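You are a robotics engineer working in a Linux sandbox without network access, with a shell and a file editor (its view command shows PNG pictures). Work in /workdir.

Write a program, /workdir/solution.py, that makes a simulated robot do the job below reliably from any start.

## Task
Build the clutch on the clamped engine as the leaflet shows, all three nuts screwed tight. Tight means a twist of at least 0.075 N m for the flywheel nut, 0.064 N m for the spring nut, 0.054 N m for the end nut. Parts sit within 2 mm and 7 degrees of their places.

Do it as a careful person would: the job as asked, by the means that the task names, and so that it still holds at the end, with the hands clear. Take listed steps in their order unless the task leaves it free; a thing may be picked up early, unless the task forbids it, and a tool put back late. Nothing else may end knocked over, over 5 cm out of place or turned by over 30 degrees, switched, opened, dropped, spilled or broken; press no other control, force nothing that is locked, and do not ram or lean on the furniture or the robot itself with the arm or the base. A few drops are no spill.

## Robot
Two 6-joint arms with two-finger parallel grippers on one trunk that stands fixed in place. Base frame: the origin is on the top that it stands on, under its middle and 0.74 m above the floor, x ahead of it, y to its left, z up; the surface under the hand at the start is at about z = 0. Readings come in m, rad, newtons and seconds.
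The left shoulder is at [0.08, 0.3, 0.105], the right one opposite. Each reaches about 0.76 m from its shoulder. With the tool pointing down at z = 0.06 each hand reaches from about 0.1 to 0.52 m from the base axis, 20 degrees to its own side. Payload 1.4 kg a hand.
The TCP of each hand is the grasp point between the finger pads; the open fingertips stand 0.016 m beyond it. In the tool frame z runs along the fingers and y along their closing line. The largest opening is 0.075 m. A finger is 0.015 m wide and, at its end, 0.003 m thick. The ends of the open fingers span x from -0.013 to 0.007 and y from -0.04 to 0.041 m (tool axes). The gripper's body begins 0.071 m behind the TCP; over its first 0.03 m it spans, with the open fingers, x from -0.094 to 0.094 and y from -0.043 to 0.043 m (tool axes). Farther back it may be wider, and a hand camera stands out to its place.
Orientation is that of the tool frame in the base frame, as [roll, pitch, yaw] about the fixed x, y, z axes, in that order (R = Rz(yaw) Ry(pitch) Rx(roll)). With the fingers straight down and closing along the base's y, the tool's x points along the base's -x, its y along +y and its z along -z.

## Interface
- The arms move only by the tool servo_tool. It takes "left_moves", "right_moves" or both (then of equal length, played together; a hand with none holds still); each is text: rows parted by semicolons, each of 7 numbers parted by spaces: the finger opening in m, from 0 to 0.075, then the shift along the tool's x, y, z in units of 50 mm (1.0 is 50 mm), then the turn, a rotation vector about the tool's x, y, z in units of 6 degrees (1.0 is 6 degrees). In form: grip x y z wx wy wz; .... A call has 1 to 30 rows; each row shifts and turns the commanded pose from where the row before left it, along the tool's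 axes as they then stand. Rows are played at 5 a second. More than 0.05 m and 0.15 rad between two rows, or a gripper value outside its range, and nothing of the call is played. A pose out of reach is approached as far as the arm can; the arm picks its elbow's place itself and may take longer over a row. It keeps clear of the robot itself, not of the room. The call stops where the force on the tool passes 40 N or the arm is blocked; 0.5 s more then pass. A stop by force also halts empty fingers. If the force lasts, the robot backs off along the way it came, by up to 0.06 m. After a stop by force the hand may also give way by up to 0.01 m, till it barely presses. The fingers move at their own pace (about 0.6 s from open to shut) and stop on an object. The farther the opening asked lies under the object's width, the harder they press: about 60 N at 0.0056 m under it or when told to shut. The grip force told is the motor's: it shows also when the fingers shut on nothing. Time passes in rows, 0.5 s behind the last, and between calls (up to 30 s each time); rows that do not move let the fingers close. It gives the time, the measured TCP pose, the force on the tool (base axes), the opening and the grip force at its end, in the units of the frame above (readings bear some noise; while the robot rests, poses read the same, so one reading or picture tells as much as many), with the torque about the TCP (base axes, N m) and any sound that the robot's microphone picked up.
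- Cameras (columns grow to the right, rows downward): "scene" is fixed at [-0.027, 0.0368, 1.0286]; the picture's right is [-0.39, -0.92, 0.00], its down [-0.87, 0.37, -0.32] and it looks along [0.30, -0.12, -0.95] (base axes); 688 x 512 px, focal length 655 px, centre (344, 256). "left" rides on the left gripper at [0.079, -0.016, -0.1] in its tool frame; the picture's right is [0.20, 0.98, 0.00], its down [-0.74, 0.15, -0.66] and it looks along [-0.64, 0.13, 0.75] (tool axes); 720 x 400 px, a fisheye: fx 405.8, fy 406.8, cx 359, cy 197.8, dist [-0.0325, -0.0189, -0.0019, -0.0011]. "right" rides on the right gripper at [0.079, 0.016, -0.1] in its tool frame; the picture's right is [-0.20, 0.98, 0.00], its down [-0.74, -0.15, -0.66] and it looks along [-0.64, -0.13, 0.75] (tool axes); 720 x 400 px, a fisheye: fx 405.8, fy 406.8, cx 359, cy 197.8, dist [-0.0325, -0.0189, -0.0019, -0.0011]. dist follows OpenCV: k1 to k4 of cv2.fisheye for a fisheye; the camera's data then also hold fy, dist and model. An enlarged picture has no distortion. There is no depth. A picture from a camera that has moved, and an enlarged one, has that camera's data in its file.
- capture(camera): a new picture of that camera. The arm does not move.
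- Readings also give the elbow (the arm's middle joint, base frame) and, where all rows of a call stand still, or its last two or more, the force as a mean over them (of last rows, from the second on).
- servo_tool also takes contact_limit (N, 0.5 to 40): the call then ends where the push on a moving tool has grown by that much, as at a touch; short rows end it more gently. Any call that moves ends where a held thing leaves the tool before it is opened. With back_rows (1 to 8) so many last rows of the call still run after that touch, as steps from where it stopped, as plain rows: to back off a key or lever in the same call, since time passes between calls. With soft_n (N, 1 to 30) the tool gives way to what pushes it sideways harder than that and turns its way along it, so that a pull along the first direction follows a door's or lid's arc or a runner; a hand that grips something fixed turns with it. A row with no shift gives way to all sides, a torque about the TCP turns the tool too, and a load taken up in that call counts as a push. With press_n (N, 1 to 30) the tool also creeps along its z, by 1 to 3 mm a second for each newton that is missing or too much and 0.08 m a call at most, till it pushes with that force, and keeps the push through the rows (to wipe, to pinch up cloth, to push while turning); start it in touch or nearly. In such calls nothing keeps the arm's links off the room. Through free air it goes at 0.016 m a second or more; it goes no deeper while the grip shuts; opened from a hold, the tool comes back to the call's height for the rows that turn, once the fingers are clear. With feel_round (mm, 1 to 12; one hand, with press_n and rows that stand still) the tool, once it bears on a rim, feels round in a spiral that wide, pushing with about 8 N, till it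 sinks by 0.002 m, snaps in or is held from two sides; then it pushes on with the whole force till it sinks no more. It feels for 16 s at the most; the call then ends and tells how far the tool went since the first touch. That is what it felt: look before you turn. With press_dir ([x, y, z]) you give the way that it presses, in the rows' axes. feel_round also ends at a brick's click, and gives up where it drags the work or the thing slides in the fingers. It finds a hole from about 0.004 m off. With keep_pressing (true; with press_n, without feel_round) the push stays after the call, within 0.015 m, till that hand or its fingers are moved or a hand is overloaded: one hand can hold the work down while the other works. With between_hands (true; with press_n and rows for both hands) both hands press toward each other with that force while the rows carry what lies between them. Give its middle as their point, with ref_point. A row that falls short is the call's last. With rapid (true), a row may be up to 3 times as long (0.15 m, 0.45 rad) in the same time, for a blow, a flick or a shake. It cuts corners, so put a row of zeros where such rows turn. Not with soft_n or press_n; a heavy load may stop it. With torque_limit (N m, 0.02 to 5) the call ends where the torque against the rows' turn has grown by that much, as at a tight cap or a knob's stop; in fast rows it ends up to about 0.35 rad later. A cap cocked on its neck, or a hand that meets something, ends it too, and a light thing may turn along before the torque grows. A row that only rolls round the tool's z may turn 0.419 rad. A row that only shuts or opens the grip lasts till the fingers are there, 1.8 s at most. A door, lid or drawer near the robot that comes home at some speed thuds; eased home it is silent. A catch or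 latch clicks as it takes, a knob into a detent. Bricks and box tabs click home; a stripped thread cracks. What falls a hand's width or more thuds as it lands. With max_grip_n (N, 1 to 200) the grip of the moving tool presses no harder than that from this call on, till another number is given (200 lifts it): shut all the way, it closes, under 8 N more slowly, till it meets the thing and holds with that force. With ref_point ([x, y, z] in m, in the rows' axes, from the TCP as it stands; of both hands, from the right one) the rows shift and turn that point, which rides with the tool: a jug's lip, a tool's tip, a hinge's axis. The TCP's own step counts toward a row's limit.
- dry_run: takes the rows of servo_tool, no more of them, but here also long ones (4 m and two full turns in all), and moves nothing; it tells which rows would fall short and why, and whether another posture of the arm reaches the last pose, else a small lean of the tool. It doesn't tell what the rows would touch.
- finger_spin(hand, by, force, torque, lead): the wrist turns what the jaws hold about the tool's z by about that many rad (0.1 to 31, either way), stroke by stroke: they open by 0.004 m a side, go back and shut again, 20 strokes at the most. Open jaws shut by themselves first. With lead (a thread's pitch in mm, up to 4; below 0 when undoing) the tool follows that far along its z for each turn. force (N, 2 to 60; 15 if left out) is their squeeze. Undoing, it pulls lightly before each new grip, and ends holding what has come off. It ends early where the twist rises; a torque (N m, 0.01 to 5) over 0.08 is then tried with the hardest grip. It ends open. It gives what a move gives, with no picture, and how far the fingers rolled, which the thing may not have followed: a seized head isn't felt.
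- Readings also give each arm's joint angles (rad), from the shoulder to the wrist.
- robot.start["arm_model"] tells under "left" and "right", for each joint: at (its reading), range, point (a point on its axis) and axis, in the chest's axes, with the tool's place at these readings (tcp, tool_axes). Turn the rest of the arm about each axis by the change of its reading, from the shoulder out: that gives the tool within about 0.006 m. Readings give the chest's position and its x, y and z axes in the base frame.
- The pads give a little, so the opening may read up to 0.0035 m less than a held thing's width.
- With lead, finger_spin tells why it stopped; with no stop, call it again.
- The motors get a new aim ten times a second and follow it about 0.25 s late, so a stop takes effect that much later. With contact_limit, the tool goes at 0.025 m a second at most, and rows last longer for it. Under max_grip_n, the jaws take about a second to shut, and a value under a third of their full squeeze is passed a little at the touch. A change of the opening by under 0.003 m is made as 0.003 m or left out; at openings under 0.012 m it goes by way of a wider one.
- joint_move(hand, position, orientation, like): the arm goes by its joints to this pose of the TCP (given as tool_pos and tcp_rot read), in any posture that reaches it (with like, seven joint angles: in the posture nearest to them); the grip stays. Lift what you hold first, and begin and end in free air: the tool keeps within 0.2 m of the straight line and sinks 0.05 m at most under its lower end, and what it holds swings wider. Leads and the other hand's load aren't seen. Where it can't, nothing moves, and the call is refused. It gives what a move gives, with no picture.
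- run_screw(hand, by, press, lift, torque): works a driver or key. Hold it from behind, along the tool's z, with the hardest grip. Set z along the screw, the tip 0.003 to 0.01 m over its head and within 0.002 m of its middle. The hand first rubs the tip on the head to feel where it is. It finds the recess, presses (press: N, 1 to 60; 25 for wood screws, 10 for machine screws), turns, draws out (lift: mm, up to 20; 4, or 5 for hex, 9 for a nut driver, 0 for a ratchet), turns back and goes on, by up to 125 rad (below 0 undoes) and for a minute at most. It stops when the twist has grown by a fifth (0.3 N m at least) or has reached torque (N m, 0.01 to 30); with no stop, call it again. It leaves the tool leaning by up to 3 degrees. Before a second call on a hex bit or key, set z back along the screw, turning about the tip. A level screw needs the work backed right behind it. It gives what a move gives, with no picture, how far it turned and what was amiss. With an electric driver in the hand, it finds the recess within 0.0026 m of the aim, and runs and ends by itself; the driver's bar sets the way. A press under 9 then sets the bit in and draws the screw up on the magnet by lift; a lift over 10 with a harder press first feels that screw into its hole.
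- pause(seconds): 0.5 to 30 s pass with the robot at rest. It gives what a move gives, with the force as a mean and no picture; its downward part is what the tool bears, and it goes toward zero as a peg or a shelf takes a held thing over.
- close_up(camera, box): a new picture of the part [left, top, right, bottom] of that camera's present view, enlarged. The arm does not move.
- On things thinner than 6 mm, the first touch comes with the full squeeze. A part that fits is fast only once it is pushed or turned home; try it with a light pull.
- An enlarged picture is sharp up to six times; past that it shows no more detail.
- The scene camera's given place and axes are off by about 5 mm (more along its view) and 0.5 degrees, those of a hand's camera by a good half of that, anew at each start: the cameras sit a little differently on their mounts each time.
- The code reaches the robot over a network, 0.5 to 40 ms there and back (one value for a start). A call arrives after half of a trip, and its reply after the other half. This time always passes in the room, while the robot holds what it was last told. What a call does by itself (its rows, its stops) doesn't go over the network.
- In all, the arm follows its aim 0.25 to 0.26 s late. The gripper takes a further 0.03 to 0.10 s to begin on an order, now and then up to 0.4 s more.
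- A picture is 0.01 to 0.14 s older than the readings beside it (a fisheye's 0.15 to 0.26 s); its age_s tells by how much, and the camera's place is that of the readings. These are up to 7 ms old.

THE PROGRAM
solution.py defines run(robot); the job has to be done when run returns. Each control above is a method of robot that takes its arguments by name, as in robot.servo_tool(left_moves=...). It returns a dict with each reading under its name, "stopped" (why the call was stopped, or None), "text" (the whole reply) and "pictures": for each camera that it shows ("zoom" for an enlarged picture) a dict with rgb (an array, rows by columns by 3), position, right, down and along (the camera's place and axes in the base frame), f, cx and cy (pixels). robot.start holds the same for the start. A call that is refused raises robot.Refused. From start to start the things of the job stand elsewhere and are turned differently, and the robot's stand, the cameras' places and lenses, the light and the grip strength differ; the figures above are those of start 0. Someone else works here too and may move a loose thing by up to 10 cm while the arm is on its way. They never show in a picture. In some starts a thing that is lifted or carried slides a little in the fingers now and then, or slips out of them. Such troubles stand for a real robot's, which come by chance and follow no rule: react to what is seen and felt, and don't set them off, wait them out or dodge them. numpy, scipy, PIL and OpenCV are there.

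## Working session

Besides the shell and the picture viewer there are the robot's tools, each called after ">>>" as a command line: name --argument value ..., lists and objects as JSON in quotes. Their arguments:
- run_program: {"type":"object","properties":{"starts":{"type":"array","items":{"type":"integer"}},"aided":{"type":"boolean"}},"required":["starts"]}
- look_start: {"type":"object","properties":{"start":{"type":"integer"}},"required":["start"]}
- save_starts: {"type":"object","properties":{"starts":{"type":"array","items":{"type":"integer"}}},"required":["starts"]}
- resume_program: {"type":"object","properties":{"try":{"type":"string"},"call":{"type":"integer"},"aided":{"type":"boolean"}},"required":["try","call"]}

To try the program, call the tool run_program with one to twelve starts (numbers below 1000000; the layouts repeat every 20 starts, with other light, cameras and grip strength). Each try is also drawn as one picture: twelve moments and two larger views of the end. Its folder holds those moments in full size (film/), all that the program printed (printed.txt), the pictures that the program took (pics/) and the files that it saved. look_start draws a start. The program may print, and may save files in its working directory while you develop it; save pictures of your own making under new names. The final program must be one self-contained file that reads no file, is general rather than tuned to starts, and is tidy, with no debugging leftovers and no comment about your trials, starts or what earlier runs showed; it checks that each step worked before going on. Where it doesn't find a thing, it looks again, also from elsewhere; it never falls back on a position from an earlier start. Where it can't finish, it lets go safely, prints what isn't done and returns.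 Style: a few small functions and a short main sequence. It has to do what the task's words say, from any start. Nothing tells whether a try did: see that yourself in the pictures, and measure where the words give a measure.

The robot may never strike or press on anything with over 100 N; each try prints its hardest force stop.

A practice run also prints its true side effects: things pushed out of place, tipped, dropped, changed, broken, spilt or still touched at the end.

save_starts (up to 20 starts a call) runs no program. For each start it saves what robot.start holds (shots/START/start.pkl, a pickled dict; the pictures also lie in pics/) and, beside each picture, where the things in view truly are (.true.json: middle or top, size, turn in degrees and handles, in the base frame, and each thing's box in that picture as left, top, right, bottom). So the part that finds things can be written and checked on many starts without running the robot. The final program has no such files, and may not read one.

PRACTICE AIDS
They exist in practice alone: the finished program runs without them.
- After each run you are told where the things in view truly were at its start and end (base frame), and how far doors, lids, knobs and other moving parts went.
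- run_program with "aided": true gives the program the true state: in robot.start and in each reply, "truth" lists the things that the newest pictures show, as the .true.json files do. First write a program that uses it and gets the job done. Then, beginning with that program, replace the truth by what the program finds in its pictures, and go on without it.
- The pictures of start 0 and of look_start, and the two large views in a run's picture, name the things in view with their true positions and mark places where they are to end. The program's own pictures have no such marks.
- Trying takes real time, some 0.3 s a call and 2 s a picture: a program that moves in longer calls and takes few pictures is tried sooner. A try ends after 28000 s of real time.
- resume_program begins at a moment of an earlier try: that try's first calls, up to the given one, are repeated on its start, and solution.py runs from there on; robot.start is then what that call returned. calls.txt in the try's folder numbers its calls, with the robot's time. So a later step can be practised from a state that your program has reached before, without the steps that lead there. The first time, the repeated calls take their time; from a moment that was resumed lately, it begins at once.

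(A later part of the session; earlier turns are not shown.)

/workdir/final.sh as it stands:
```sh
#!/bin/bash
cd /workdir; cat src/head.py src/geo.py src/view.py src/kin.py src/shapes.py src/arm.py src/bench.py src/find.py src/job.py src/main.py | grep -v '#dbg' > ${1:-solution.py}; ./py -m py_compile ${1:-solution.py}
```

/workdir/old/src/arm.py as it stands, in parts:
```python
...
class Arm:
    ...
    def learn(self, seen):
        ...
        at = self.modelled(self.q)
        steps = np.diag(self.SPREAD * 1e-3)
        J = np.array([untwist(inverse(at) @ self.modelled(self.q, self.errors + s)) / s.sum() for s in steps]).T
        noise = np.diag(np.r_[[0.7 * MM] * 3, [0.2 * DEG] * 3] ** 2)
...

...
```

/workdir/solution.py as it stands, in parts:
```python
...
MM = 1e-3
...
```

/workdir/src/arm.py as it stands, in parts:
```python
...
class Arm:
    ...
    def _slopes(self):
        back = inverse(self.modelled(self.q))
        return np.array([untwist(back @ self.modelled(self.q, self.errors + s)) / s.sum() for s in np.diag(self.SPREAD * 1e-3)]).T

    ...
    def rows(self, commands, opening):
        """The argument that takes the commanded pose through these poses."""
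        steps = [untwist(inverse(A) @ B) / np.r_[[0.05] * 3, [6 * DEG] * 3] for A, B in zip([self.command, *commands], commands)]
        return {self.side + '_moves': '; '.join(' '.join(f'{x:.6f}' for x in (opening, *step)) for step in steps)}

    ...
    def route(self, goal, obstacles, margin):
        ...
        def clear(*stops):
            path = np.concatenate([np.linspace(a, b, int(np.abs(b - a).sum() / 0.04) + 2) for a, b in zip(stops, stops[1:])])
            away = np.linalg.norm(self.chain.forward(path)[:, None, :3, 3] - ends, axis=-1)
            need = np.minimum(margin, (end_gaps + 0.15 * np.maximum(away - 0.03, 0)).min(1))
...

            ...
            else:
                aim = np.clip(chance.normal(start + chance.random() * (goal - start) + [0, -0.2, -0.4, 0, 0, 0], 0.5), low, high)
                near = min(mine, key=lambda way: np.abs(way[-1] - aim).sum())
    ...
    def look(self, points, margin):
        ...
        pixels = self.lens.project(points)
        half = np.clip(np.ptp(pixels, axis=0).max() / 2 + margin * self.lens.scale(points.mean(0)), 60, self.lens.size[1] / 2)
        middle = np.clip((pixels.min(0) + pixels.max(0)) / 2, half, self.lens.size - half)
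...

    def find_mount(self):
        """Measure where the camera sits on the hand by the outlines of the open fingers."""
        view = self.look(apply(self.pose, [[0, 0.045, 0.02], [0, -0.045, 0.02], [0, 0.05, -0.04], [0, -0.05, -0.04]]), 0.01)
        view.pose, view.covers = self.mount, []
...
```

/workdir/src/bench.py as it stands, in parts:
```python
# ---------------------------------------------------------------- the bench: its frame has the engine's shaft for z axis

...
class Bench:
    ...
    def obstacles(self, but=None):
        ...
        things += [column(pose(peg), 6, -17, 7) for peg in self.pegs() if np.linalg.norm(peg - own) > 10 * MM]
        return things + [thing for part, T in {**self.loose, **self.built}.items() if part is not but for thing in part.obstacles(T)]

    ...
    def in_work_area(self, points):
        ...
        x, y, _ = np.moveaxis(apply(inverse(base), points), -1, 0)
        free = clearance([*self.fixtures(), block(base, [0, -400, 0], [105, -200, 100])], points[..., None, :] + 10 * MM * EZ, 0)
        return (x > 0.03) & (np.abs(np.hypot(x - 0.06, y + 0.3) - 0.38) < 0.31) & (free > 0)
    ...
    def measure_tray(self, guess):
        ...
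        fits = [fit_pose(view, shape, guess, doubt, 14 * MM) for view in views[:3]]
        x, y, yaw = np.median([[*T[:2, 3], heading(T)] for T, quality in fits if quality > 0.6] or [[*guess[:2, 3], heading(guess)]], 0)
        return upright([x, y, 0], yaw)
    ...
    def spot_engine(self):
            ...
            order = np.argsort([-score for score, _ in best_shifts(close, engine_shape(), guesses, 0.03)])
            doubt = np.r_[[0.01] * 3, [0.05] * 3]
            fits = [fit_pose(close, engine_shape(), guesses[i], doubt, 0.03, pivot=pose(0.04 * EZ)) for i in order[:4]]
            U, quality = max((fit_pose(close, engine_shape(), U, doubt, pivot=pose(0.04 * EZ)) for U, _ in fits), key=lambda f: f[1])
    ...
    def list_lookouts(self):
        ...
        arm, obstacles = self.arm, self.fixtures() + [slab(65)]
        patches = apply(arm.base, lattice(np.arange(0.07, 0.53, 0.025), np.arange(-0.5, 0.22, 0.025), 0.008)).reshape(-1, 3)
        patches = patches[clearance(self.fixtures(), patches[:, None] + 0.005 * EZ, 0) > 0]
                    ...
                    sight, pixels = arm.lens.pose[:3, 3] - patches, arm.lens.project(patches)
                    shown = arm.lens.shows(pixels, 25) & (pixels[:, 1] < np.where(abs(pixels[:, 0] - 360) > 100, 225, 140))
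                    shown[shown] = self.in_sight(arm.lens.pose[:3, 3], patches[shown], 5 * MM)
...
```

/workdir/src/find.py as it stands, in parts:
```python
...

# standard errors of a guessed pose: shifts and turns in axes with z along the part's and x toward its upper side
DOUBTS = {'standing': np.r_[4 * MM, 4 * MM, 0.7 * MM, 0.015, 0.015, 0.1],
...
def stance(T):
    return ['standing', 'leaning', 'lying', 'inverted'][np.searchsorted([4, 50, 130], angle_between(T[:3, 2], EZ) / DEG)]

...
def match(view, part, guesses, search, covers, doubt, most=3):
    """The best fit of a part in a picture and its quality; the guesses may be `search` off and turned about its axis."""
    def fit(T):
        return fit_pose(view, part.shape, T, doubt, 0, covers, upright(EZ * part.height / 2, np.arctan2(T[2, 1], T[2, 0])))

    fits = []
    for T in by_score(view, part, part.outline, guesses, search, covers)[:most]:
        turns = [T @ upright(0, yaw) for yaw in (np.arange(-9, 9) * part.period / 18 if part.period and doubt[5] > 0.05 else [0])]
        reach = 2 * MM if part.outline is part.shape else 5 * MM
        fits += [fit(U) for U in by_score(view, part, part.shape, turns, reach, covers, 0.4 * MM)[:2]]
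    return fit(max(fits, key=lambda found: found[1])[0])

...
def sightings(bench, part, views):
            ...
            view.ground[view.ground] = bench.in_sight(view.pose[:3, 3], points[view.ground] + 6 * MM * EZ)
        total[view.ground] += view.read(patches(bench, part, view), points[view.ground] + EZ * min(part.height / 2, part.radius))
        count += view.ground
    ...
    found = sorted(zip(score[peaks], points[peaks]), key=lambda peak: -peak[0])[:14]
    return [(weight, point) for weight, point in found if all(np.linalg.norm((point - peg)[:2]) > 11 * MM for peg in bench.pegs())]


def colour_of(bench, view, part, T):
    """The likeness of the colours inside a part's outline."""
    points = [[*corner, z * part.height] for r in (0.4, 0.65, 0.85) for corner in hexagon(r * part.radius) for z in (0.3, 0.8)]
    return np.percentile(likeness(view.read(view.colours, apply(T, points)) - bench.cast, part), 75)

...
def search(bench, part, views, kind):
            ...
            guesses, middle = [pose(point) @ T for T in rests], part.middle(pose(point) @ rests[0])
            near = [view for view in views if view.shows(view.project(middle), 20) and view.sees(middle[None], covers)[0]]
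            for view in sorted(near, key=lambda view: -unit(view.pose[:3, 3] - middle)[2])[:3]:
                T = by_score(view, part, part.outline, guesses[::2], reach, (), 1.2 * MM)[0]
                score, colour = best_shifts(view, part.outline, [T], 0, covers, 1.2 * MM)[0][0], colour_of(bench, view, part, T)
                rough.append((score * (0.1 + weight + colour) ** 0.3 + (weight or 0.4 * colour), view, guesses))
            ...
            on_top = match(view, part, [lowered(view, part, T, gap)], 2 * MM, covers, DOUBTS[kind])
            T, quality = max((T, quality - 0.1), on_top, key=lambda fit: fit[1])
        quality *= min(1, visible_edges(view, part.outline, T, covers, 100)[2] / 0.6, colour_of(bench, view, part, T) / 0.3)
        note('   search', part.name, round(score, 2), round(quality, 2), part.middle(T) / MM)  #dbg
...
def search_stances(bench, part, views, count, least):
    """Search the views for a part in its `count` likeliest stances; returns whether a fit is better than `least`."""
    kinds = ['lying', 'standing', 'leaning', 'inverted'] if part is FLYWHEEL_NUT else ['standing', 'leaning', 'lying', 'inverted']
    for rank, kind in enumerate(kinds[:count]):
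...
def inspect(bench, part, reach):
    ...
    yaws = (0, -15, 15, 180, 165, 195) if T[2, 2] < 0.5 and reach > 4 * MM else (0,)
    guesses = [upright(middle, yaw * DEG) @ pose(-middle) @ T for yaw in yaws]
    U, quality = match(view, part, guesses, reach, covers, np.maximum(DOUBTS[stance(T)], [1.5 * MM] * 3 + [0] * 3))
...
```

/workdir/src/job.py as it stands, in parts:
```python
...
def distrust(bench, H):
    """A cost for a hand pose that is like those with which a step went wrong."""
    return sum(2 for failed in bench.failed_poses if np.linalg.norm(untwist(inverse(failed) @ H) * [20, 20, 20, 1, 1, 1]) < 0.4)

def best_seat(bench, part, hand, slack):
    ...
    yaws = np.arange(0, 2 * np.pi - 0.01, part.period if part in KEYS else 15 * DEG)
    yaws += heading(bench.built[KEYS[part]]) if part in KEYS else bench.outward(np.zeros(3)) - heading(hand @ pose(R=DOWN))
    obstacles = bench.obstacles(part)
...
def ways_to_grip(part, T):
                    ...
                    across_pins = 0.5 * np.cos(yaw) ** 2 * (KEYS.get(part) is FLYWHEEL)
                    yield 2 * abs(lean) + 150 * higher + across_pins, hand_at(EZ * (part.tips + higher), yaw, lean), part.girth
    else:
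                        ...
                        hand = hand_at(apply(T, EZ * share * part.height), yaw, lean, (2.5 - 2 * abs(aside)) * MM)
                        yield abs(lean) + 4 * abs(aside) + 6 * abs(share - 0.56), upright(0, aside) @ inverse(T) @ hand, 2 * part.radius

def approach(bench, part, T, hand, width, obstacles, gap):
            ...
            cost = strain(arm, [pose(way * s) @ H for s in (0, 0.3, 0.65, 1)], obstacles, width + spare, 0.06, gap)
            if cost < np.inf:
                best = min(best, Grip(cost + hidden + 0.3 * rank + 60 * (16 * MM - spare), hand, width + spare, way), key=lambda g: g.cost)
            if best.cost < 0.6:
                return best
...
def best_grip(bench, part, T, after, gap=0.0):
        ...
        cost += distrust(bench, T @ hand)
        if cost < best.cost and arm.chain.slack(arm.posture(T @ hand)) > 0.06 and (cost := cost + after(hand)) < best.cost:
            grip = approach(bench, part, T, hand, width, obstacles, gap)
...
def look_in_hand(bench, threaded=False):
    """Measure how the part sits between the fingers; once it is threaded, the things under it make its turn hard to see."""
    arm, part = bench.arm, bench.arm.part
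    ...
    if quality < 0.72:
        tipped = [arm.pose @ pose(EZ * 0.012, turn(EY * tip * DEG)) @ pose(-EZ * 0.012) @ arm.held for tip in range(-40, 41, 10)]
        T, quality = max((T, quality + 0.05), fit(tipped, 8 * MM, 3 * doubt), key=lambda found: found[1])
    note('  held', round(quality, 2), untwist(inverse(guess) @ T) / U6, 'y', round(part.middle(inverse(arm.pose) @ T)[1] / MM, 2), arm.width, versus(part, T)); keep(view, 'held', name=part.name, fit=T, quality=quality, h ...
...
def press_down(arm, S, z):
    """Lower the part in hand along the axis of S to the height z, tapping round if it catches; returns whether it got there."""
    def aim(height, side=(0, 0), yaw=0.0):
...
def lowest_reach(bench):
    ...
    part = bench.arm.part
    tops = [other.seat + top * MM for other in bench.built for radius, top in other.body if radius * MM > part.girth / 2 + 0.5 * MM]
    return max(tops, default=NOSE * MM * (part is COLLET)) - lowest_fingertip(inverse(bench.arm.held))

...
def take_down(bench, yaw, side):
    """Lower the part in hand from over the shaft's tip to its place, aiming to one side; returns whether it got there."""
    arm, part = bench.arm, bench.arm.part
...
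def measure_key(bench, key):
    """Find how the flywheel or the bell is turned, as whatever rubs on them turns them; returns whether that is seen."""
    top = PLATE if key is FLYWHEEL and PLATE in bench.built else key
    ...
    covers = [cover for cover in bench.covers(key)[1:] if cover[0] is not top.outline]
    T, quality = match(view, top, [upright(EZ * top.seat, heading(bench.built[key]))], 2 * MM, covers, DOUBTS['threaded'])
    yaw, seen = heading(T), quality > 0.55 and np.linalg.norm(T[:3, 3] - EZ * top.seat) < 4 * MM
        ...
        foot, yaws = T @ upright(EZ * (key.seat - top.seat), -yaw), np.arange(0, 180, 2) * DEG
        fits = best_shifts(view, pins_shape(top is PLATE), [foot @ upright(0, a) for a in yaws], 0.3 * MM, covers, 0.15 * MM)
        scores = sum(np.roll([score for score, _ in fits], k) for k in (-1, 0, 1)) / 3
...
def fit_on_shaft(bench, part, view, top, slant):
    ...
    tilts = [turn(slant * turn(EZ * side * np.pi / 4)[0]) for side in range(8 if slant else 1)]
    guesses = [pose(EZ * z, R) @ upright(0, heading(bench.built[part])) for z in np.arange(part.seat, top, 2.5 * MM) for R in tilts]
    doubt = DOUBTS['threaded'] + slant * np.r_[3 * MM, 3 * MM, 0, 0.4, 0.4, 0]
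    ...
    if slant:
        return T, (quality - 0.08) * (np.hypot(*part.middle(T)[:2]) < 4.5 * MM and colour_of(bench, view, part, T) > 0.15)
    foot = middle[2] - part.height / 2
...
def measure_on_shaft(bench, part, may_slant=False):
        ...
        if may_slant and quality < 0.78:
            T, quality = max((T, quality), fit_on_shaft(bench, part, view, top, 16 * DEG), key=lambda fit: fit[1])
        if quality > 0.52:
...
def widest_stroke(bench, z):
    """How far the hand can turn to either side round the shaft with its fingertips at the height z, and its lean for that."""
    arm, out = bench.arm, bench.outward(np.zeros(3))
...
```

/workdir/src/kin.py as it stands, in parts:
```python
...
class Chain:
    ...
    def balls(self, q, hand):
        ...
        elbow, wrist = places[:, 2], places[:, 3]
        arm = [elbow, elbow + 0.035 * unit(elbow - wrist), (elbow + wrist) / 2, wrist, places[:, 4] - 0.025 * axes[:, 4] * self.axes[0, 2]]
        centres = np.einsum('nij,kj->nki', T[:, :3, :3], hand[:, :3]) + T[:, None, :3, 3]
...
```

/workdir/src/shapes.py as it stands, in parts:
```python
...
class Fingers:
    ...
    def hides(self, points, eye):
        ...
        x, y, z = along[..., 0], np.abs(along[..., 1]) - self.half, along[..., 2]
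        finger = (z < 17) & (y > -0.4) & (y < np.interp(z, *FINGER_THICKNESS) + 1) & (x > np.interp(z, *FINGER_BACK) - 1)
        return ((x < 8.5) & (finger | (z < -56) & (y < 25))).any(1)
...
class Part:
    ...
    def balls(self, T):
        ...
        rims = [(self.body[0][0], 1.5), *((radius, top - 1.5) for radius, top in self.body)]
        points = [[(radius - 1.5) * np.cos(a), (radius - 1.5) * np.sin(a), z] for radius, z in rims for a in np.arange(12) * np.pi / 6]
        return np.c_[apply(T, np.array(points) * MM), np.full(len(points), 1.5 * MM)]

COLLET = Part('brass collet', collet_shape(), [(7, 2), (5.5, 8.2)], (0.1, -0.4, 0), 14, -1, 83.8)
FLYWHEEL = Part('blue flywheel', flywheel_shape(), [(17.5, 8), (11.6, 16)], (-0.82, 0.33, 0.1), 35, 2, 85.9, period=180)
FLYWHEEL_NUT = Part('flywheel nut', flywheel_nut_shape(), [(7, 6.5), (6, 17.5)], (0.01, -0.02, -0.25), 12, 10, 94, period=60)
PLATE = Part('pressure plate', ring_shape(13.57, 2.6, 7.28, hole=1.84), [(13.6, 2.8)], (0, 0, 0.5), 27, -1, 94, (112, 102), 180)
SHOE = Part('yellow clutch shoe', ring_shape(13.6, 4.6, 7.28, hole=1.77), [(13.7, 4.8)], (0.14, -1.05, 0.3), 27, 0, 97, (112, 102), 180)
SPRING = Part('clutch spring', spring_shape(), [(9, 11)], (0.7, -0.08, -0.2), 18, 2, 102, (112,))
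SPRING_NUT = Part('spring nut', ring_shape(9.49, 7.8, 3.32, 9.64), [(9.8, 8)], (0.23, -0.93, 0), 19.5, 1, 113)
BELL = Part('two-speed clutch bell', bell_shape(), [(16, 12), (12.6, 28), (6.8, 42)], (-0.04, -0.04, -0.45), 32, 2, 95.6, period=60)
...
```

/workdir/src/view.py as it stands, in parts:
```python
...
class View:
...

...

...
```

```bash
cd /workdir; cp -r src /workdir/old/src_050; cat > /tmp/e.py <<'EOF'
import sys; sys.path.insert(0,'/workdir'); from ed import *
J='src/job.py'; B='src/bench.py'; F='src/find.py'; A='src/arm.py'
sub(A,"        return np.array([untwist(back @ self.modelled(self.q, self.errors + s)) / s.sum() for s in np.diag(self.SPREAD * 1e-3)]).T",
"        steps = np.diag(self.SPREAD * 1e-3)\n        return np.array([untwist(back @ self.modelled(self.q, self.errors + s)) / s.sum() for s in steps]).T")
sub(A,"        steps = [untwist(inverse(A) @ B) / np.r_[[0.05] * 3, [6 * DEG] * 3] for A, B in","        units = np.r_[[0.05] * 3, [6 * DEG] * 3]\n        steps = [untwist(inverse(A) @ B) / units for A, B in")
sub(A,"                aim = np.clip(chance.normal(start + chance.random() * (goal - start) + [0, -0.2, -0.4, 0, 0, 0], 0.5), low, high)",
"                above = start + chance.random() * (goal - start) + [0, -0.2, -0.4, 0, 0, 0]\n                aim = np.clip(chance.normal(above, 0.5), low, high)")
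sub(A,"        half = np.clip(np.ptp(pixels, axis=0).max() / 2 + margin * self.lens.scale(points.mean(0)), 60, self.lens.size[1] / 2)",
"        half = np.ptp(pixels, axis=0).max() / 2 + margin * self.lens.scale(points.mean(0))\n        half = np.clip(half, 60, self.lens.size[1] / 2)")
sub(A,"        view = self.look(apply(self.pose, [[0, 0.045, 0.02], [0, -0.045, 0.02], [0, 0.05, -0.04], [0, -0.05, -0.04]]), 0.01)",
"        fingers = [[0, 0.045, 0.02], [0, -0.045, 0.02], [0, 0.05, -0.04], [0, -0.05, -0.04]]\n        view = self.look(apply(self.pose, fingers), 0.01)")
sub(B,"the bench: its frame has the engine's shaft for z axis","the bench, with the engine's shaft for z axis")
sub(B,"        return things + [thing for part, T in {**self.loose, **self.built}.items() if part is not but for thing in part.obstacles(T)]",
"        places = {**self.loose, **self.built}\n        return things + [thing for part, T in places.items() if part is not but for thing in part.obstacles(T)]")
sub(B,"        free = clearance([*self.fixtures(), block(base, [0, -400, 0], [105, -200, 100])], points[..., None, :] + 10 * MM * EZ, 0)",
"        shoulder = block(base, [0, -400, 0], [105, -200, 100])\n        free = clearance([*self.fixtures(), shoulder], points[..., None, :] + 10 * MM * EZ, 0)")
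sub(B,"        x, y, yaw = np.median([[*T[:2, 3], heading(T)] for T, quality in fits if quality > 0.6] or [[*guess[:2, 3], heading(guess)]], 0)",
"        good = [T for T, quality in fits if quality > 0.6] or [guess]\n        x, y, yaw = np.median([[*T[:2, 3], heading(T)] for T in good], 0)")
sub(B,"            doubt = np.r_[[0.01] * 3, [0.05] * 3]","            doubt, pivot = np.r_[[0.01] * 3, [0.05] * 3], pose(0.04 * EZ)")
sub(B,"pivot=pose(0.04 * EZ)","pivot=pivot",0)
sub(B,"            U, quality = max((fit_pose(close, engine_shape(), U, doubt, pivot=pivot) for U, _ in fits), key=lambda f: f[1])",
"            U, quality = best_fit(fit_pose(close, engine_shape(), U, doubt, pivot=pivot) for U, _ in fits)")
sub('src/view.py',"def fit_pose(",'def best_fit(fits):\n    """The best of some pairs of pose and quality."""\n    return max(fits, key=lambda fit: fit[1])\n\n\ndef fit_pose(')
sub(F,"fit(max(fits, key=lambda found: found[1])[0])","fit(best_fit(fits)[0])")
sub(F,"max((T, quality - 0.1), on_top, key=lambda fit: fit[1])","best_fit([(T, quality - 0.1), on_top])")
sub(J,"max((T, quality + 0.05), fit(tipped, 8 * MM, 3 * doubt), key=lambda found: found[1])","best_fit([(T, quality + 0.05), fit(tipped, 8 * MM, 3 * doubt)])")
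sub(J,"max((T, quality), fit_on_shaft(bench, part, view, top, 16 * DEG), key=lambda fit: fit[1])","best_fit([(T, quality), fit_on_shaft(bench, part, view, top, 16 * DEG)])")
sub(B,"        patches = apply(arm.base, lattice(np.arange(0.07, 0.53, 0.025), np.arange(-0.5, 0.22, 0.025), 0.008)).reshape(-1, 3)",
"        grid = lattice(np.arange(0.07, 0.53, 0.025), np.arange(-0.5, 0.22, 0.025), 0.008)\n        patches = apply(arm.base, grid).reshape(-1, 3)")
sub(B,"                    shown = arm.lens.shows(pixels, 25) & (pixels[:, 1] < np.where(abs(pixels[:, 0] - 360) > 100, 225, 140))",
"                    over_fingers = pixels[:, 1] < np.where(abs(pixels[:, 0] - 360) > 100, 225, 140)\n                    shown = arm.lens.shows(pixels, 25) & over_fingers")
sub(F,"    return ['standing', 'leaning', 'lying', 'inverted'][np.searchsorted","    return STANCES[np.searchsorted")
sub(F,"# standard errors of a guessed pose","STANCES = ['standing', 'leaning', 'lying', 'inverted']\n# standard errors of a guessed pose")
sub(F,"FLYWHEEL_NUT else ['standing', 'leaning', 'lying', 'inverted']","FLYWHEEL_NUT else STANCES")
sub(F,"the guesses may be `search` off and turned about its axis.","the guesses may be `search` off and spun round.")
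sub(F,"        return fit_pose(view, part.shape, T, doubt, 0, covers, upright(EZ * part.height / 2, np.arctan2(T[2, 1], T[2, 0])))\n\n    fits = []",
"        pivot = upright(EZ * part.height / 2, np.arctan2(T[2, 1], T[2, 0]))\n        return fit_pose(view, part.shape, T, doubt, 0, covers, pivot)\n\n    yaws, fits = np.arange(-9, 9) * part.period / 18 if part.period and doubt[5] > 0.05 else [0], []")
sub(F,"for yaw in (np.arange(-9, 9) * part.period / 18 if part.period and doubt[5] > 0.05 else [0])]","for yaw in yaws]")
sub(F,"        total[view.ground] += view.read(patches(bench, part, view), points[view.ground] + EZ * min(part.height / 2, part.radius))",
"        middles = points[view.ground] + EZ * min(part.height / 2, part.radius)\n        total[view.ground] += view.read(patches(bench, part, view), middles)")
sub(F,"                score, colour = best_shifts(view, part.outline, [T], 0, covers, 1.2 * MM)[0][0], colour_of(bench, view, part, T)",
"                score = best_shifts(view, part.outline, [T], 0, covers, 1.2 * MM)[0][0]\n                colour = colour_of(bench, view, part, T)")
sub(F,"        quality *= min(1, visible_edges(view, part.outline, T, covers, 100)[2] / 0.6, colour_of(bench, view, part, T) / 0.3)",
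"        share = visible_edges(view, part.outline, T, covers, 100)[2]\n        quality *= min(1, share / 0.6, colour_of(bench, view, part, T) / 0.3)")
sub(J,"    return sum(2 for failed in bench.failed_poses if np.linalg.norm(untwist(inverse(failed) @ H) * [20, 20, 20, 1, 1, 1]) < 0.4)",
"    changes = [untwist(inverse(failed) @ H) * [20, 20, 20, 1, 1, 1] for failed in bench.failed_poses]\n    return sum(2 for change in changes if np.linalg.norm(change) < 0.4)")
sub(J,"    yaws += heading(bench.built[KEYS[part]]) if part in KEYS else bench.outward(np.zeros(3)) - heading(hand @ pose(R=DOWN))",
"    facing_out = bench.outward(np.zeros(3)) - heading(hand @ pose(R=DOWN))\n    yaws += heading(bench.built[KEYS[part]]) if part in KEYS else facing_out")
sub(J,"                    yield 2 * abs(lean) + 150 * higher + across_pins, hand_at(EZ * (part.tips + higher), yaw, lean), part.girth",
"                    hand = hand_at(EZ * (part.tips + higher), yaw, lean)\n                    yield 2 * abs(lean) + 150 * higher + across_pins, hand, part.girth")
sub(J,"                        yield abs(lean) + 4 * abs(aside) + 6 * abs(share - 0.56), upright(0, aside)","                        cost = abs(lean) + 4 * abs(aside) + 6 * abs(share - 0.56)\n                        yield cost, upright(0, aside)")
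sub(J,"""            if cost < np.inf:
                best = min(best, Grip(cost + hidden + 0.3 * rank + 60 * (16 * MM - spare), hand, width + spare, way), key=lambda g: g.cost)
""","""            cost += hidden + 0.3 * rank + 60 * (16 * MM - spare)
            if cost < best.cost:
                best = Grip(cost, hand, width + spare, way)
""")
sub(J,"        if cost < best.cost and arm.chain.slack(arm.posture(T @ hand)) > 0.06 and (cost := cost + after(hand)) < best.cost:",
"        if cost >= best.cost or arm.chain.slack(arm.posture(T @ hand)) <= 0.06:\n            continue\n        cost += after(hand)\n        if cost < best.cost:")
sub(J,"once it is threaded, the things under it make its turn hard to see.","once it is threaded, things under it hide its turn.")
sub(J,"        tipped = [arm.pose @ pose(EZ * 0.012, turn(EY * tip * DEG)) @ pose(-EZ * 0.012) @ arm.held for tip in range(-40, 41, 10)]",
"        tips = [pose(EZ * 0.012, turn(EY * tip * DEG)) @ pose(-EZ * 0.012) for tip in range(-40, 41, 10)]\n        tipped = [arm.pose @ tip @ arm.held for tip in tips]")
sub(J,"Lower the part in hand along the axis of S to the height z, tapping round if it catches; returns whether it got there.","Lower the part in hand along S to the height z, tapping round if it catches; returns whether it got there.")
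sub(J,"Lower the part in hand from over the shaft's tip to its place, aiming to one side; returns whether it got there.","Lower the part in hand from over the tip to its place, aiming to one side; returns whether it got there.")
sub(J,"Find how the flywheel or the bell is turned, as whatever rubs on them turns them; returns whether that is seen.","Find how the flywheel or the bell is turned now, as they spin easily; returns whether that is seen.")
sub(J,"    T, quality = match(view, top, [upright(EZ * top.seat, heading(bench.built[key]))], 2 * MM, covers, DOUBTS['threaded'])",
"    guess = upright(EZ * top.seat, heading(bench.built[key]))\n    T, quality = match(view, top, [guess], 2 * MM, covers, DOUBTS['threaded'])")
sub(J,"        fits = best_shifts(view, pins_shape(top is PLATE), [foot @ upright(0, a) for a in yaws], 0.3 * MM, covers, 0.15 * MM)",
"        turns = [foot @ upright(0, a) for a in yaws]\n        fits = best_shifts(view, pins_shape(top is PLATE), turns, 0.3 * MM, covers, 0.15 * MM)")
sub(J,"    guesses = [pose(EZ * z, R) @ upright(0, heading(bench.built[part])) for z in","    spin = upright(0, heading(bench.built[part]))\n    guesses = [pose(EZ * z, R) @ spin for z in")
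sub(J,"        return T, (quality - 0.08) * (np.hypot(*part.middle(T)[:2]) < 4.5 * MM and colour_of(bench, view, part, T) > 0.15)",
"        likely = np.hypot(*part.middle(T)[:2]) < 4.5 * MM and colour_of(bench, view, part, T) > 0.15\n        return T, (quality - 0.08) * likely")
sub(J,"How far the hand can turn to either side round the shaft with its fingertips at the height z, and its lean for that.","How far the hand can turn either way round the shaft with its fingertips at the height z, and its lean.")
sub('src/kin.py',"        arm = [elbow, elbow + 0.035 * unit(elbow - wrist), (elbow + wrist) / 2, wrist, places[:, 4] - 0.025 * axes[:, 4] * self.axes[0, 2]]",
"        motor = places[:, 4] - 0.025 * axes[:, 4] * self.axes[0, 2]\n        arm = [elbow, elbow + 0.035 * unit(elbow - wrist), (elbow + wrist) / 2, wrist, motor]")
S='src/shapes.py'
sub(S,"        finger = (z < 17) & (y > -0.4) & (y < np.interp(z, *FINGER_THICKNESS) + 1) & (x > np.interp(z, *FINGER_BACK) - 1)",
"        thickness, back = np.interp(z, *FINGER_THICKNESS), np.interp(z, *FINGER_BACK)\n        finger = (z < 17) & (y > -0.4) & (y < thickness + 1) & (x > back - 1)")
sub(S,"        points = [[(radius - 1.5) * np.cos(a), (radius - 1.5) * np.sin(a), z] for radius, z in rims for a in np.arange(12) * np.pi / 6]",
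"        angles = np.arange(12) * np.pi / 6\n        points = [[(radius - 1.5) * np.cos(a), (radius - 1.5) * np.sin(a), z] for radius, z in rims for a in angles]")
between(S,"COLLET = Part(","PARTS = [","""COLLET = Part('brass collet', collet_shape(), [(7, 2), (5.5, 8.2)], (0.1, -0.4, 0),
              girth=14, tips=-1, seat=83.8)
FLYWHEEL = Part('blue flywheel', flywheel_shape(), [(17.5, 8), (11.6, 16)], (-0.82, 0.33, 0.1),
                girth=35, tips=2, seat=85.9, period=180)
FLYWHEEL_NUT = Part('flywheel nut', flywheel_nut_shape(), [(7, 6.5), (6, 17.5)], (0.01, -0.02, -0.25),
                    girth=12, tips=10, seat=94, period=60)
PLATE = Part('pressure plate', ring_shape(13.57, 2.6, 7.28, hole=1.84), [(13.6, 2.8)], (0, 0, 0.5),
             girth=27, tips=-1, seat=94, meets=(112, 102), period=180)
SHOE = Part('yellow clutch shoe', ring_shape(13.6, 4.6, 7.28, hole=1.77), [(13.7, 4.8)], (0.14, -1.05, 0.3),
            girth=27, tips=0, seat=97, meets=(112, 102), period=180)
SPRING = Part('clutch spring', spring_shape(), [(9, 11)], (0.7, -0.08, -0.2),
              girth=18, tips=2, seat=102, meets=(112,))
SPRING_NUT = Part('spring nut', ring_shape(9.49, 7.8, 3.32, 9.64), [(9.8, 8)], (0.23, -0.93, 0),
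                  girth=19.5, tips=1, seat=113)
BELL = Part('two-speed clutch bell', bell_shape(), [(16, 12), (12.6, 28), (6.8, 42)], (-0.04, -0.04, -0.45),
            girth=32, tips=2, seat=95.6, period=60)
LARGE_PINION = Part('large pinion', pinion_shape(24, 12.67, 10.6, 0.44), [(12.7, 7)], (0, 0, -0.45),
                    girth=25, tips=1.5, seat=123.6, meets=(138,), period=60, outline=ring_shape(12.3, 7.1, 6.6))
SMALL_PINION = Part('small pinion', pinion_shape(18, 10.38, 8.46, 0.38), [(10.4, 7)], (0, 0, 0.45),
                    girth=21, tips=1.5, seat=130.6, meets=(138,), period=60, outline=ring_shape(10, 7.1, 6.6))
END_NUT = Part('end nut', ring_shape(6.98, 9.7, 3.27, 7.22), [(7.4, 10)], (-1, 0.06, 0.1),
               girth=14.5, tips=2, seat=138.8)
""")
V='src/view.py'
sub(V,"At a quarter of the size: the log ratios of red and of blue to green, and the lightness against the median.","At a quarter of the size: log ratios of red and of blue to green, and lightness against the median.")
sub(V,"For each of twelve directions, how clearly a shrunk piece of the picture shows an edge that faces that way.","For each of twelve directions, how clearly a shrunk piece of the picture shows an edge facing it.")
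sub(V,"        small = cv2.transform(cv2.GaussianBlur(cv2.resize(piece, tuple(size), interpolation=cv2.INTER_AREA), (5, 5), 0.7), tint.T)",
"        small = cv2.resize(piece, tuple(size), interpolation=cv2.INTER_AREA)\n        small = cv2.transform(cv2.GaussianBlur(small, (5, 5), 0.7), tint.T)")
sub(V,"        return np.stack([(view.project(apply(placed(state + 1e-3 * d), points)) - pixels) / 1e-3 for d in np.eye(6)], -1)",
"        moved = [view.project(apply(placed(state + 1e-3 * d), points)) for d in np.eye(6)]\n        return np.stack([(there - pixels) / 1e-3 for there in moved], -1)")
sub(V,"flags=cv2.INTER_NEAREST, borderValue","flags=cv2.INTER_NEAREST,\n                               borderValue")
sub(A,"/ 0.04) + 2) for a, b in zip(stops, stops[1:])])","/ 0.04) + 2)\n                                   for a, b in zip(stops, stops[1:])])")
sub(F,"for weight, point in found if all(","for weight, point in found\n            if all(")
sub(F,"z * part.height] for r in (0.4","z * part.height]\n              for r in (0.4")
sub(F,"            near = [view for view in views if view.shows","            near = [view for view in views\n                    if view.shows")
sub(J,"for radius, top in other.body if radius * MM","for radius, top in other.body\n            if radius * MM")
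EOF
./py /tmp/e.py; ./final.sh; awk 'length>120' solution.py; grep -n 'note(\|keep(\|U6\|versus\|truth' solution.py; wc -l solution.py; grep -n '^ *#' solution.py; grep -n '  # ' solution.py
```

```text
735:    """An arm whose poses are given in the room: it learns how its readings differ from the truth."""
2038 solution.py
21:# ---------------------------------------------------------------- rigid motions
98:# ---------------------------------------------------------------- pictures and edge fitting
372:# ---------------------------------------------------------------- the arm's geometry
497:# ---------------------------------------------------------------- the things of the job (sizes in millimetres)
728:# ---------------------------------------------------------------- moving and looking
737:    # joint offsets, joint give per N m, shift and turn of the foot, shift and turn of the tool
990:# ---------------------------------------------------------------- the bench, with the engine's shaft for z axis
1231:# ---------------------------------------------------------------- finding the parts
1234:# standard errors of a guessed pose: shifts and turns in axes with z along the part's and x toward its upper side
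1410:# ---------------------------------------------------------------- planning grips
1587:# ---------------------------------------------------------------- taking and setting down
1702:# ---------------------------------------------------------------- building on the shaft
725:FRICTION = 0.29  # the twist at which the pads slip, for each newton of grip and metre of girth
737:    # joint offsets, joint give per N m, shift and turn of the foot, shift and turn of the tool
1622:    if part is SPRING:  # the fingers hide its sides, so the picture does not tell its distance
```

```bash
cd /workdir; cp solution.py old/final_v1.py; md5sum solution.py
```

```text
085205050c3c85eab7d2bc93f9c5b4b8  solution.py
```

>>> run_program --starts '[300,321,343,364,386,410,435]' --aided false

```text
start 300: the program ran to its end; ended at 1624 s after 822 calls; force stops 0; side effects: none; picture: runs/051_start300/film.png
truly, at the start (base frame, m): brass collet middle [0.295, 0.071, 0.021], turned -65.0 degrees; blue flywheel middle [0.413, -0.06, 0.008], turned -106.0 degrees; pressure plate middle [0.295, 0.019, 0.019], turned 10.0 degrees; yellow clutch shoe middle [0.186, -0.234, 0.02], turned 26.0 degrees; clutch spring middle [0.256, 0.089, 0.005], turned -136.0 degrees; two-speed clutch bell middle [0.191, 0.039, 0.021], turned 110.0 degrees; large pinion middle [0.285, -0.249, 0.021], turned 126.0 degrees; small pinion middle [0.395, 0.019, 0.021], turned 160.0 degrees; flywheel nut middle [0.349, -0.423, 0.007], turned 171.0 degrees; spring nut middle [0.235, -0.241, 0.021], turned -99.0 degrees; end nut middle [0.345, 0.071, 0.022], turned -90.0 degrees; short coil spring middle [0.379, 0.238, 0.032], turned 120.0 degrees; thin spring collar middle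 [0.379, 0.288, 0.013], turned -90.0 degrees; thick spring collar middle [0.427, 0.288, 0.016], turned -90.0 degrees; long coil spring middle [0.427, 0.238, 0.034], turned -20.0 degrees; spring cup middle [0.379, 0.338, 0.015], turned -90.0 degrees
truly, at the end (base frame, m): brass collet middle [0.335, -0.13, 0.088], turned -90.0 degrees; blue flywheel middle [0.335, -0.13, 0.094], turned -105.0 degrees; clutch spring middle [0.335, -0.13, 0.107], turned -103.0 degrees; two-speed clutch bell middle [0.335, -0.13, 0.117], turned 78.0 degrees; large pinion middle [0.335, -0.13, 0.127], turned 139.0 degrees; small pinion middle [0.335, -0.13, 0.134], turned 138.0 degrees; end nut middle [0.335, -0.13, 0.144], turned -106.0 degrees; short coil spring middle [0.379, 0.238, 0.032], turned 120.0 degrees; thin spring collar middle [0.379, 0.288, 0.013], turned -90.0 degrees; thick spring collar middle [0.427, 0.288, 0.016], turned -90.0 degrees; long coil spring middle [0.427, 0.238, 0.034], turned -20.0 degrees; spring cup middle [0.379, 0.338, 0.015], turned -90.0 degrees; spring cup middle [0.427, 0.338, 0.015], turned -90.0 degrees; spring board middle [0.355, 0.288, 0.011], turned -90.0 degrees; short coil spring middle [0.331, 0.238, 0.032], turned 50.0 degrees; thin spring collar middle [0.331, 0.288, 0.013], turned -90.0 degrees
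The clutch is built and its three nuts are tight.

start 321: the program ran to its end; ended at 1590 s after 827 calls; force stops 0; side effects: none; picture: runs/051_start321/film.png
truly, at the start (base frame, m): brass collet middle [0.224, 0.1, 0.021], turned -72.0 degrees; blue flywheel middle [0.421, -0.187, 0.008], turned 177.0 degrees; pressure plate middle [0.217, 0.048, 0.019], turned 3.0 degrees; yellow clutch shoe middle [0.224, -0.244, 0.02], turned 4.0 degrees; clutch spring middle [0.245, -0.079, 0.005], turned -83.0 degrees; two-speed clutch bell middle [0.192, -0.09, 0.021], turned -62.0 degrees; large pinion middle [0.31, -0.295, 0.021], turned 104.0 degrees; small pinion middle [0.316, 0.036, 0.021], turned 153.0 degrees; flywheel nut middle [0.292, -0.389, 0.007], turned -163.0 degrees; spring nut middle [0.267, -0.269, 0.021], turned -121.0 degrees; end nut middle [0.273, 0.094, 0.022], turned -97.0 degrees; thin spring collar middle [0.379, 0.288, 0.013], turned -90.0 degrees; thick spring collar middle [0.427, 0.288, 0.016], turned -90.0 degrees; short coil spring middle [0.379, 0.238, 0.032], turned 120.0 degrees; long coil spring middle [0.427, 0.238, 0.034], turned -20.0 degrees; spring cup middle [0.379, 0.338, 0.015], turned -90.0 degrees
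truly, at the end (base frame, m): blue flywheel middle [0.336, -0.13, 0.094], turned -105.0 degrees; two-speed clutch bell middle [0.335, -0.13, 0.117], turned -88.0 degrees; large pinion middle [0.335, -0.13, 0.127], turned 152.0 degrees; small pinion middle [0.335, -0.13, 0.134], turned 152.0 degrees; end nut middle [0.335, -0.13, 0.144], turned -124.0 degrees; thin spring collar middle [0.379, 0.288, 0.013], turned -90.0 degrees; thick spring collar middle [0.427, 0.288, 0.016], turned -90.0 degrees; short coil spring middle [0.379, 0.238, 0.032], turned 120.0 degrees; long coil spring middle [0.427, 0.238, 0.034], turned -20.0 degrees; spring cup middle [0.379, 0.338, 0.015], turned -90.0 degrees; spring cup middle [0.427, 0.338, 0.015], turned -90.0 degrees; spring board middle [0.355, 0.288, 0.011], turned -90.0 degrees; thin spring collar middle [0.331, 0.288, 0.013], turned -90.0 degrees; short coil spring middle [0.331, 0.238, 0.032], turned 50.0 degrees; spring cup middle [0.331, 0.338, 0.015], turned -90.0 degrees; thick spring collar middle [0.283, 0.288, 0.016], turned -90.0 degrees
The clutch is built and its three nuts are tight.

start 343: the program ran to its end; ended at 1568 s after 861 calls; force stops 0; side effects: none; picture: runs/051_start343/film.png
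truly, at the start (base frame, m): brass collet middle [0.219, -0.006, 0.021], turned -72.0 degrees; blue flywheel middle [0.291, -0.23, 0.016], turned -84.0 degrees; pressure plate middle [0.213, -0.058, 0.019], turned 3.0 degrees; yellow clutch shoe middle [0.278, -0.314, 0.02], turned 2.0 degrees; clutch spring middle [0.238, 0.113, 0.005], turned 24.0 degrees; two-speed clutch bell middle [0.154, 0.07, 0.021], turned -16.0 degrees; large pinion middle [0.362, -0.369, 0.021], turned 102.0 degrees; small pinion middle [0.312, -0.07, 0.021], turned 153.0 degrees; flywheel nut middle [0.144, -0.132, 0.007], turned 149.0 degrees; spring nut middle [0.32, -0.342, 0.021], turned -123.0 degrees; end nut middle [0.269, -0.013, 0.022], turned -97.0 degrees; spring cup middle [0.377, 0.288, 0.015], turned -90.0 degrees; thick spring collar middle [0.377, 0.238, 0.016], turned -90.0 degrees; spring cup middle [0.329, 0.288, 0.015], turned -90.0 degrees; thin spring collar middle [0.329, 0.238, 0.013], turned -90.0 degrees; long coil spring middle [0.377, 0.188, 0.034], turned -20.0 degrees
truly, at the end (base frame, m): blue flywheel middle [0.285, -0.18, 0.094], turned 101.0 degrees; clutch spring middle [0.285, -0.18, 0.107], turned -8.0 degrees; two-speed clutch bell middle [0.285, -0.18, 0.117], turned -63.0 degrees; large pinion middle [0.285, -0.18, 0.127], turned 117.0 degrees; small pinion middle [0.285, -0.18, 0.134], turned 117.0 degrees; end nut middle [0.285, -0.18, 0.144], turned -126.0 degrees; spring cup middle [0.377, 0.288, 0.015], turned -90.0 degrees; thick spring collar middle [0.377, 0.238, 0.016], turned -90.0 degrees; spring cup middle [0.329, 0.288, 0.015], turned -90.0 degrees; thin spring collar middle [0.329, 0.238, 0.013], turned -90.0 degrees;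 long coil spring middle [0.377, 0.188, 0.034], turned -20.0 degrees; short coil spring middle [0.329, 0.188, 0.032], turned 120.0 degrees; spring cup middle [0.281, 0.288, 0.015], turned -90.0 degrees; spring board middle [0.305, 0.238, 0.011], turned -90.0 degrees; thin spring collar middle [0.281, 0.238, 0.013], turned -90.0 degrees; short coil spring middle [0.281, 0.188, 0.032], turned 50.0 degrees
Trying again: the two-speed clutch bell is not where it was.
The clutch is built and its three nuts are tight.

start 364: the program ran to its end; ended at 1595 s after 863 calls; force stops 0; side effects: none; picture: runs/051_start364/film.png
truly, at the start (base frame, m): brass collet middle [0.298, 0.079, 0.021], turned -49.0 degrees; blue flywheel middle [0.283, -0.412, 0.008], turned -111.0 degrees; pressure plate middle [0.312, 0.029, 0.019], turned 26.0 degrees; yellow clutch shoe middle [0.192, -0.249, 0.02], turned 17.0 degrees; clutch spring middle [0.431, -0.072, 0.005], turned -37.0 degrees; two-speed clutch bell middle [0.145, 0.039, 0.021], turned -153.0 degrees; large pinion middle [0.287, -0.279, 0.021], turned 117.0 degrees; small pinion middle [0.408, 0.056, 0.021], turned 176.0 degrees; flywheel nut middle [0.439, -0.35, 0.007], turned -109.0 degrees; spring nut middle [0.239, -0.264, 0.021], turned -108.0 degrees; end nut middle [0.346, 0.092, 0.022], turned -74.0 degrees; short coil spring middle [0.379, 0.238, 0.032], turned 120.0 degrees; thin spring collar middle [0.379, 0.288, 0.013], turned -90.0 degrees; long coil spring middle [0.427, 0.238, 0.034], turned -20.0 degrees; thick spring collar middle [0.427, 0.288, 0.016], turned -90.0 degrees; spring cup middle [0.379, 0.338, 0.015], turned -90.0 degrees
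truly, at the end (base frame, m): brass collet middle [0.335, -0.13, 0.088], turned -71.0 degrees; blue flywheel middle [0.335, -0.13, 0.094], turned -51.0 degrees; pressure plate middle [0.335, -0.13, 0.095], turned -51.0 degrees; clutch spring middle [0.335, -0.13, 0.107], turned -20.0 degrees; two-speed clutch bell middle [0.335, -0.13, 0.117], turned 166.0 degrees; large pinion middle [0.334, -0.13, 0.127], turned 166.0 degrees; small pinion middle [0.335, -0.13, 0.134], turned 167.0 degrees; end nut middle [0.335, -0.13, 0.144], turned -88.0 degrees; short coil spring middle [0.379, 0.238, 0.032], turned 120.0 degrees; thin spring collar middle [0.379, 0.288, 0.013], turned -90.0 degrees; thick spring collar middle [0.427, 0.288, 0.016], turned -90.0 degrees; long coil spring middle [0.427, 0.238, 0.034], turned -20.0 degrees; spring cup middle [0.379, 0.338, 0.015], turned -90.0 degrees; spring cup middle [0.427, 0.338, 0.015], turned -90.0 degrees; spring board middle [0.355, 0.288, 0.011], turned -90.0 degrees; short coil spring middle [0.331, 0.238, 0.032], turned 50.0 degrees
The clutch is built and its three nuts are tight.

start 386: the program ran to its end; ended at 1655 s after 870 calls; force stops 0; side effects: none; picture: runs/051_start386/film.png
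truly, at the start (base frame, m): brass collet middle [0.28, 0.001, 0.021], turned -39.0 degrees; blue flywheel middle [0.167, -0.229, 0.008], turned 93.0 degrees; pressure plate middle [0.303, -0.046, 0.019], turned 36.0 degrees; yellow clutch shoe middle [0.187, -0.357, 0.02], turned 36.0 degrees; clutch spring middle [0.359, -0.349, 0.005], turned 43.0 degrees; two-speed clutch bell middle [0.095, -0.031, 0.021], turned -110.0 degrees; large pinion middle [0.287, -0.356, 0.021], turned 136.0 degrees; small pinion middle [0.393, -0.003, 0.021], turned -174.0 degrees; flywheel nut middle [0.367, -0.453, 0.007], turned -128.0 degrees; spring nut middle [0.237, -0.356, 0.021], turned -89.0 degrees; end nut middle [0.325, 0.022, 0.022], turned -64.0 degrees; spring cup middle [0.377, 0.288, 0.015], turned -90.0 degrees; thick spring collar middle [0.377, 0.238, 0.016], turned -90.0 degrees; spring cup middle [0.329, 0.288, 0.015], turned -90.0 degrees; thin spring collar middle [0.329, 0.238, 0.013], turned -90.0 degrees; long coil spring middle [0.377, 0.188, 0.034], turned -20.0 degrees
truly, at the end (base frame, m): blue flywheel middle [0.285, -0.18, 0.094], turned 26.0 degrees; two-speed clutch bell middle [0.285, -0.18, 0.117], turned -2.0 degrees; large pinion middle [0.285, -0.18, 0.127], turned 179.0 degrees; small pinion middle [0.285, -0.18, 0.134], turned 179.0 degrees; end nut middle [0.285, -0.18, 0.144], turned -78.0 degrees; spring cup middle [0.377, 0.288, 0.015], turned -90.0 degrees; thick spring collar middle [0.377, 0.238, 0.016], turned -90.0 degrees; spring cup middle [0.329, 0.288, 0.015], turned -90.0 degrees; thin spring collar middle [0.329, 0.238, 0.013], turned -90.0 degrees; long coil spring middle [0.377, 0.188, 0.034], turned -20.0 degrees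; short coil spring middle [0.329, 0.188, 0.032], turned 120.0 degrees; spring cup middle [0.281, 0.288, 0.015], turned -90.0 degrees; spring board middle [0.305, 0.238, 0.011], turned -90.0 degrees; thin spring collar middle [0.281, 0.238, 0.013], turned -90.0 degrees; short coil spring middle [0.281, 0.188, 0.032], turned 50.0 degrees; spring cup middle [0.233, 0.288, 0.015], turned -90.0 degrees
Trying again: the flywheel nut is not where it was.
The clutch is built and its three nuts are tight.

start 410: the program ran to its end; ended at 1678 s after 911 calls; force stops 0; side effects: none; picture: runs/051_start410/film.png
truly, at the start (base frame, m): brass collet middle [0.219, 0.137, 0.021], turned -61.0 degrees; blue flywheel middle [0.347, -0.349, 0.008], turned 121.0 degrees; pressure plate middle [0.222, 0.085, 0.019], turned 14.0 degrees; yellow clutch shoe middle [0.275, -0.193, 0.02], turned 46.0 degrees; clutch spring middle [0.433, -0.043, 0.005], turned 20.0 degrees; two-speed clutch bell middle [0.154, -0.095, 0.021], turned 73.0 degrees; large pinion middle [0.374, -0.174, 0.021], turned 146.0 degrees; small pinion middle [0.322, 0.092, 0.021], turned 164.0 degrees; flywheel nut middle [0.186, -0.23, 0.007], turned -168.0 degrees; spring nut middle [0.324, -0.184, 0.021], turned -79.0 degrees; end nut middle [0.269, 0.14, 0.022], turned -86.0 degrees; long coil spring middle [0.377, 0.288, 0.034], turned -20.0 degrees; short coil spring middle [0.329, 0.288, 0.032], turned 120.0 degrees; thick spring collar middle [0.377, 0.338, 0.016], turned -90.0 degrees; thin spring collar middle [0.329, 0.338, 0.013], turned -90.0 degrees; spring cup middle [0.377, 0.388, 0.015], turned -90.0 degrees
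truly, at the end (base frame, m): blue flywheel middle [0.285, -0.08, 0.094], turned 124.0 degrees; clutch spring middle [0.285, -0.08, 0.107], turned 72.0 degrees; two-speed clutch bell middle [0.285, -0.08, 0.117], turned 44.0 degrees; large pinion middle [0.285, -0.08, 0.127], turned 164.0 degrees; small pinion middle [0.285, -0.08, 0.134], turned 164.0 degrees; end nut middle [0.285, -0.08, 0.144], turned -101.0 degrees; long coil spring middle [0.377, 0.288, 0.034], turned -20.0 degrees; short coil spring middle [0.329, 0.288, 0.032], turned 120.0 degrees; thick spring collar middle [0.377, 0.338, 0.016], turned -90.0 degrees; thin spring collar middle [0.329, 0.338, 0.013], turned -90.0 degrees; spring cup middle [0.377, 0.388, 0.015], turned -90.0 degrees; short coil spring middle [0.281, 0.288, 0.032], turned 50.0 degrees; spring board middle [0.305, 0.338, 0.011], turned -90.0 degrees; spring cup middle [0.329, 0.388, 0.015], turned -90.0 degrees; thin spring collar middle [0.281, 0.338, 0.013], turned -90.0 degrees; spring cup middle [0.281, 0.388, 0.015], turned -90.0 degrees
Trying again: the blue flywheel is not where it was.
The clutch is built and its three nuts are tight.

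start 435: the program ran to its end; ended at 1754 s after 985 calls; force stops 0; side effects: none; picture: runs/051_start435/film.png
truly, at the start (base frame, m): brass collet middle [0.251, 0.048, 0.021], turned -56.0 degrees; blue flywheel middle [0.229, -0.279, 0.008], turned -142.0 degrees; pressure plate middle [0.259, -0.003, 0.019], turned 19.0 degrees; yellow clutch shoe middle [0.323, -0.238, 0.02], turned 41.0 degrees; clutch spring middle [0.434, 0.056, 0.005], turned 147.0 degrees; two-speed clutch bell middle [0.373, 0.16, 0.021], turned -103.0 degrees; large pinion middle [0.422, -0.227, 0.021], turned 141.0 degrees; small pinion middle [0.357, 0.012, 0.021], turned 169.0 degrees; flywheel nut middle [0.342, -0.094, 0.015], turned -157.0 degrees; spring nut middle [0.373, -0.233, 0.021], turned -84.0 degrees; end nut middle [0.3, 0.056, 0.022], turned -81.0 degrees; thick spring collar middle [0.427, 0.288, 0.016], turned -90.0 degrees; thin spring collar middle [0.379, 0.288, 0.013], turned -90.0 degrees; short coil spring middle [0.379, 0.238, 0.032], turned 120.0 degrees; long coil spring middle [0.427, 0.238, 0.034], turned -20.0 degrees; spring cup middle [0.379, 0.338, 0.015], turned -90.0 degrees
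truly, at the end (base frame, m): blue flywheel middle [0.335, -0.13, 0.094], turned -99.0 degrees; clutch spring middle [0.336, -0.13, 0.107], turned 164.0 degrees; two-speed clutch bell middle [0.335, -0.13, 0.117], turned -133.0 degrees; large pinion middle [0.335, -0.13, 0.127], turned 168.0 degrees; small pinion middle [0.335, -0.13, 0.134], turned 168.0 degrees; end nut middle [0.335, -0.13, 0.144], turned -110.0 degrees; thick spring collar middle [0.427, 0.288, 0.016], turned -90.0 degrees; thin spring collar middle [0.379, 0.288, 0.013], turned -90.0 degrees; short coil spring middle [0.379, 0.238, 0.032], turned 120.0 degrees; long coil spring middle [0.427, 0.238, 0.034], turned -20.0 degrees; spring cup middle [0.379, 0.338, 0.015], turned -90.0 degrees; spring cup middle [0.427, 0.338, 0.015], turned -90.0 degrees; spring board middle [0.355, 0.288, 0.011], turned -90.0 degrees; thin spring collar middle [0.331, 0.288, 0.013], turned -90.0 degrees; short coil spring middle [0.331, 0.238, 0.032], turned 50.0 degrees; spring cup middle [0.331, 0.338, 0.015], turned -90.0 degrees
Trying again: the fingers do not get round the clutch spring.
The clutch is built and its three nuts are tight.
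```

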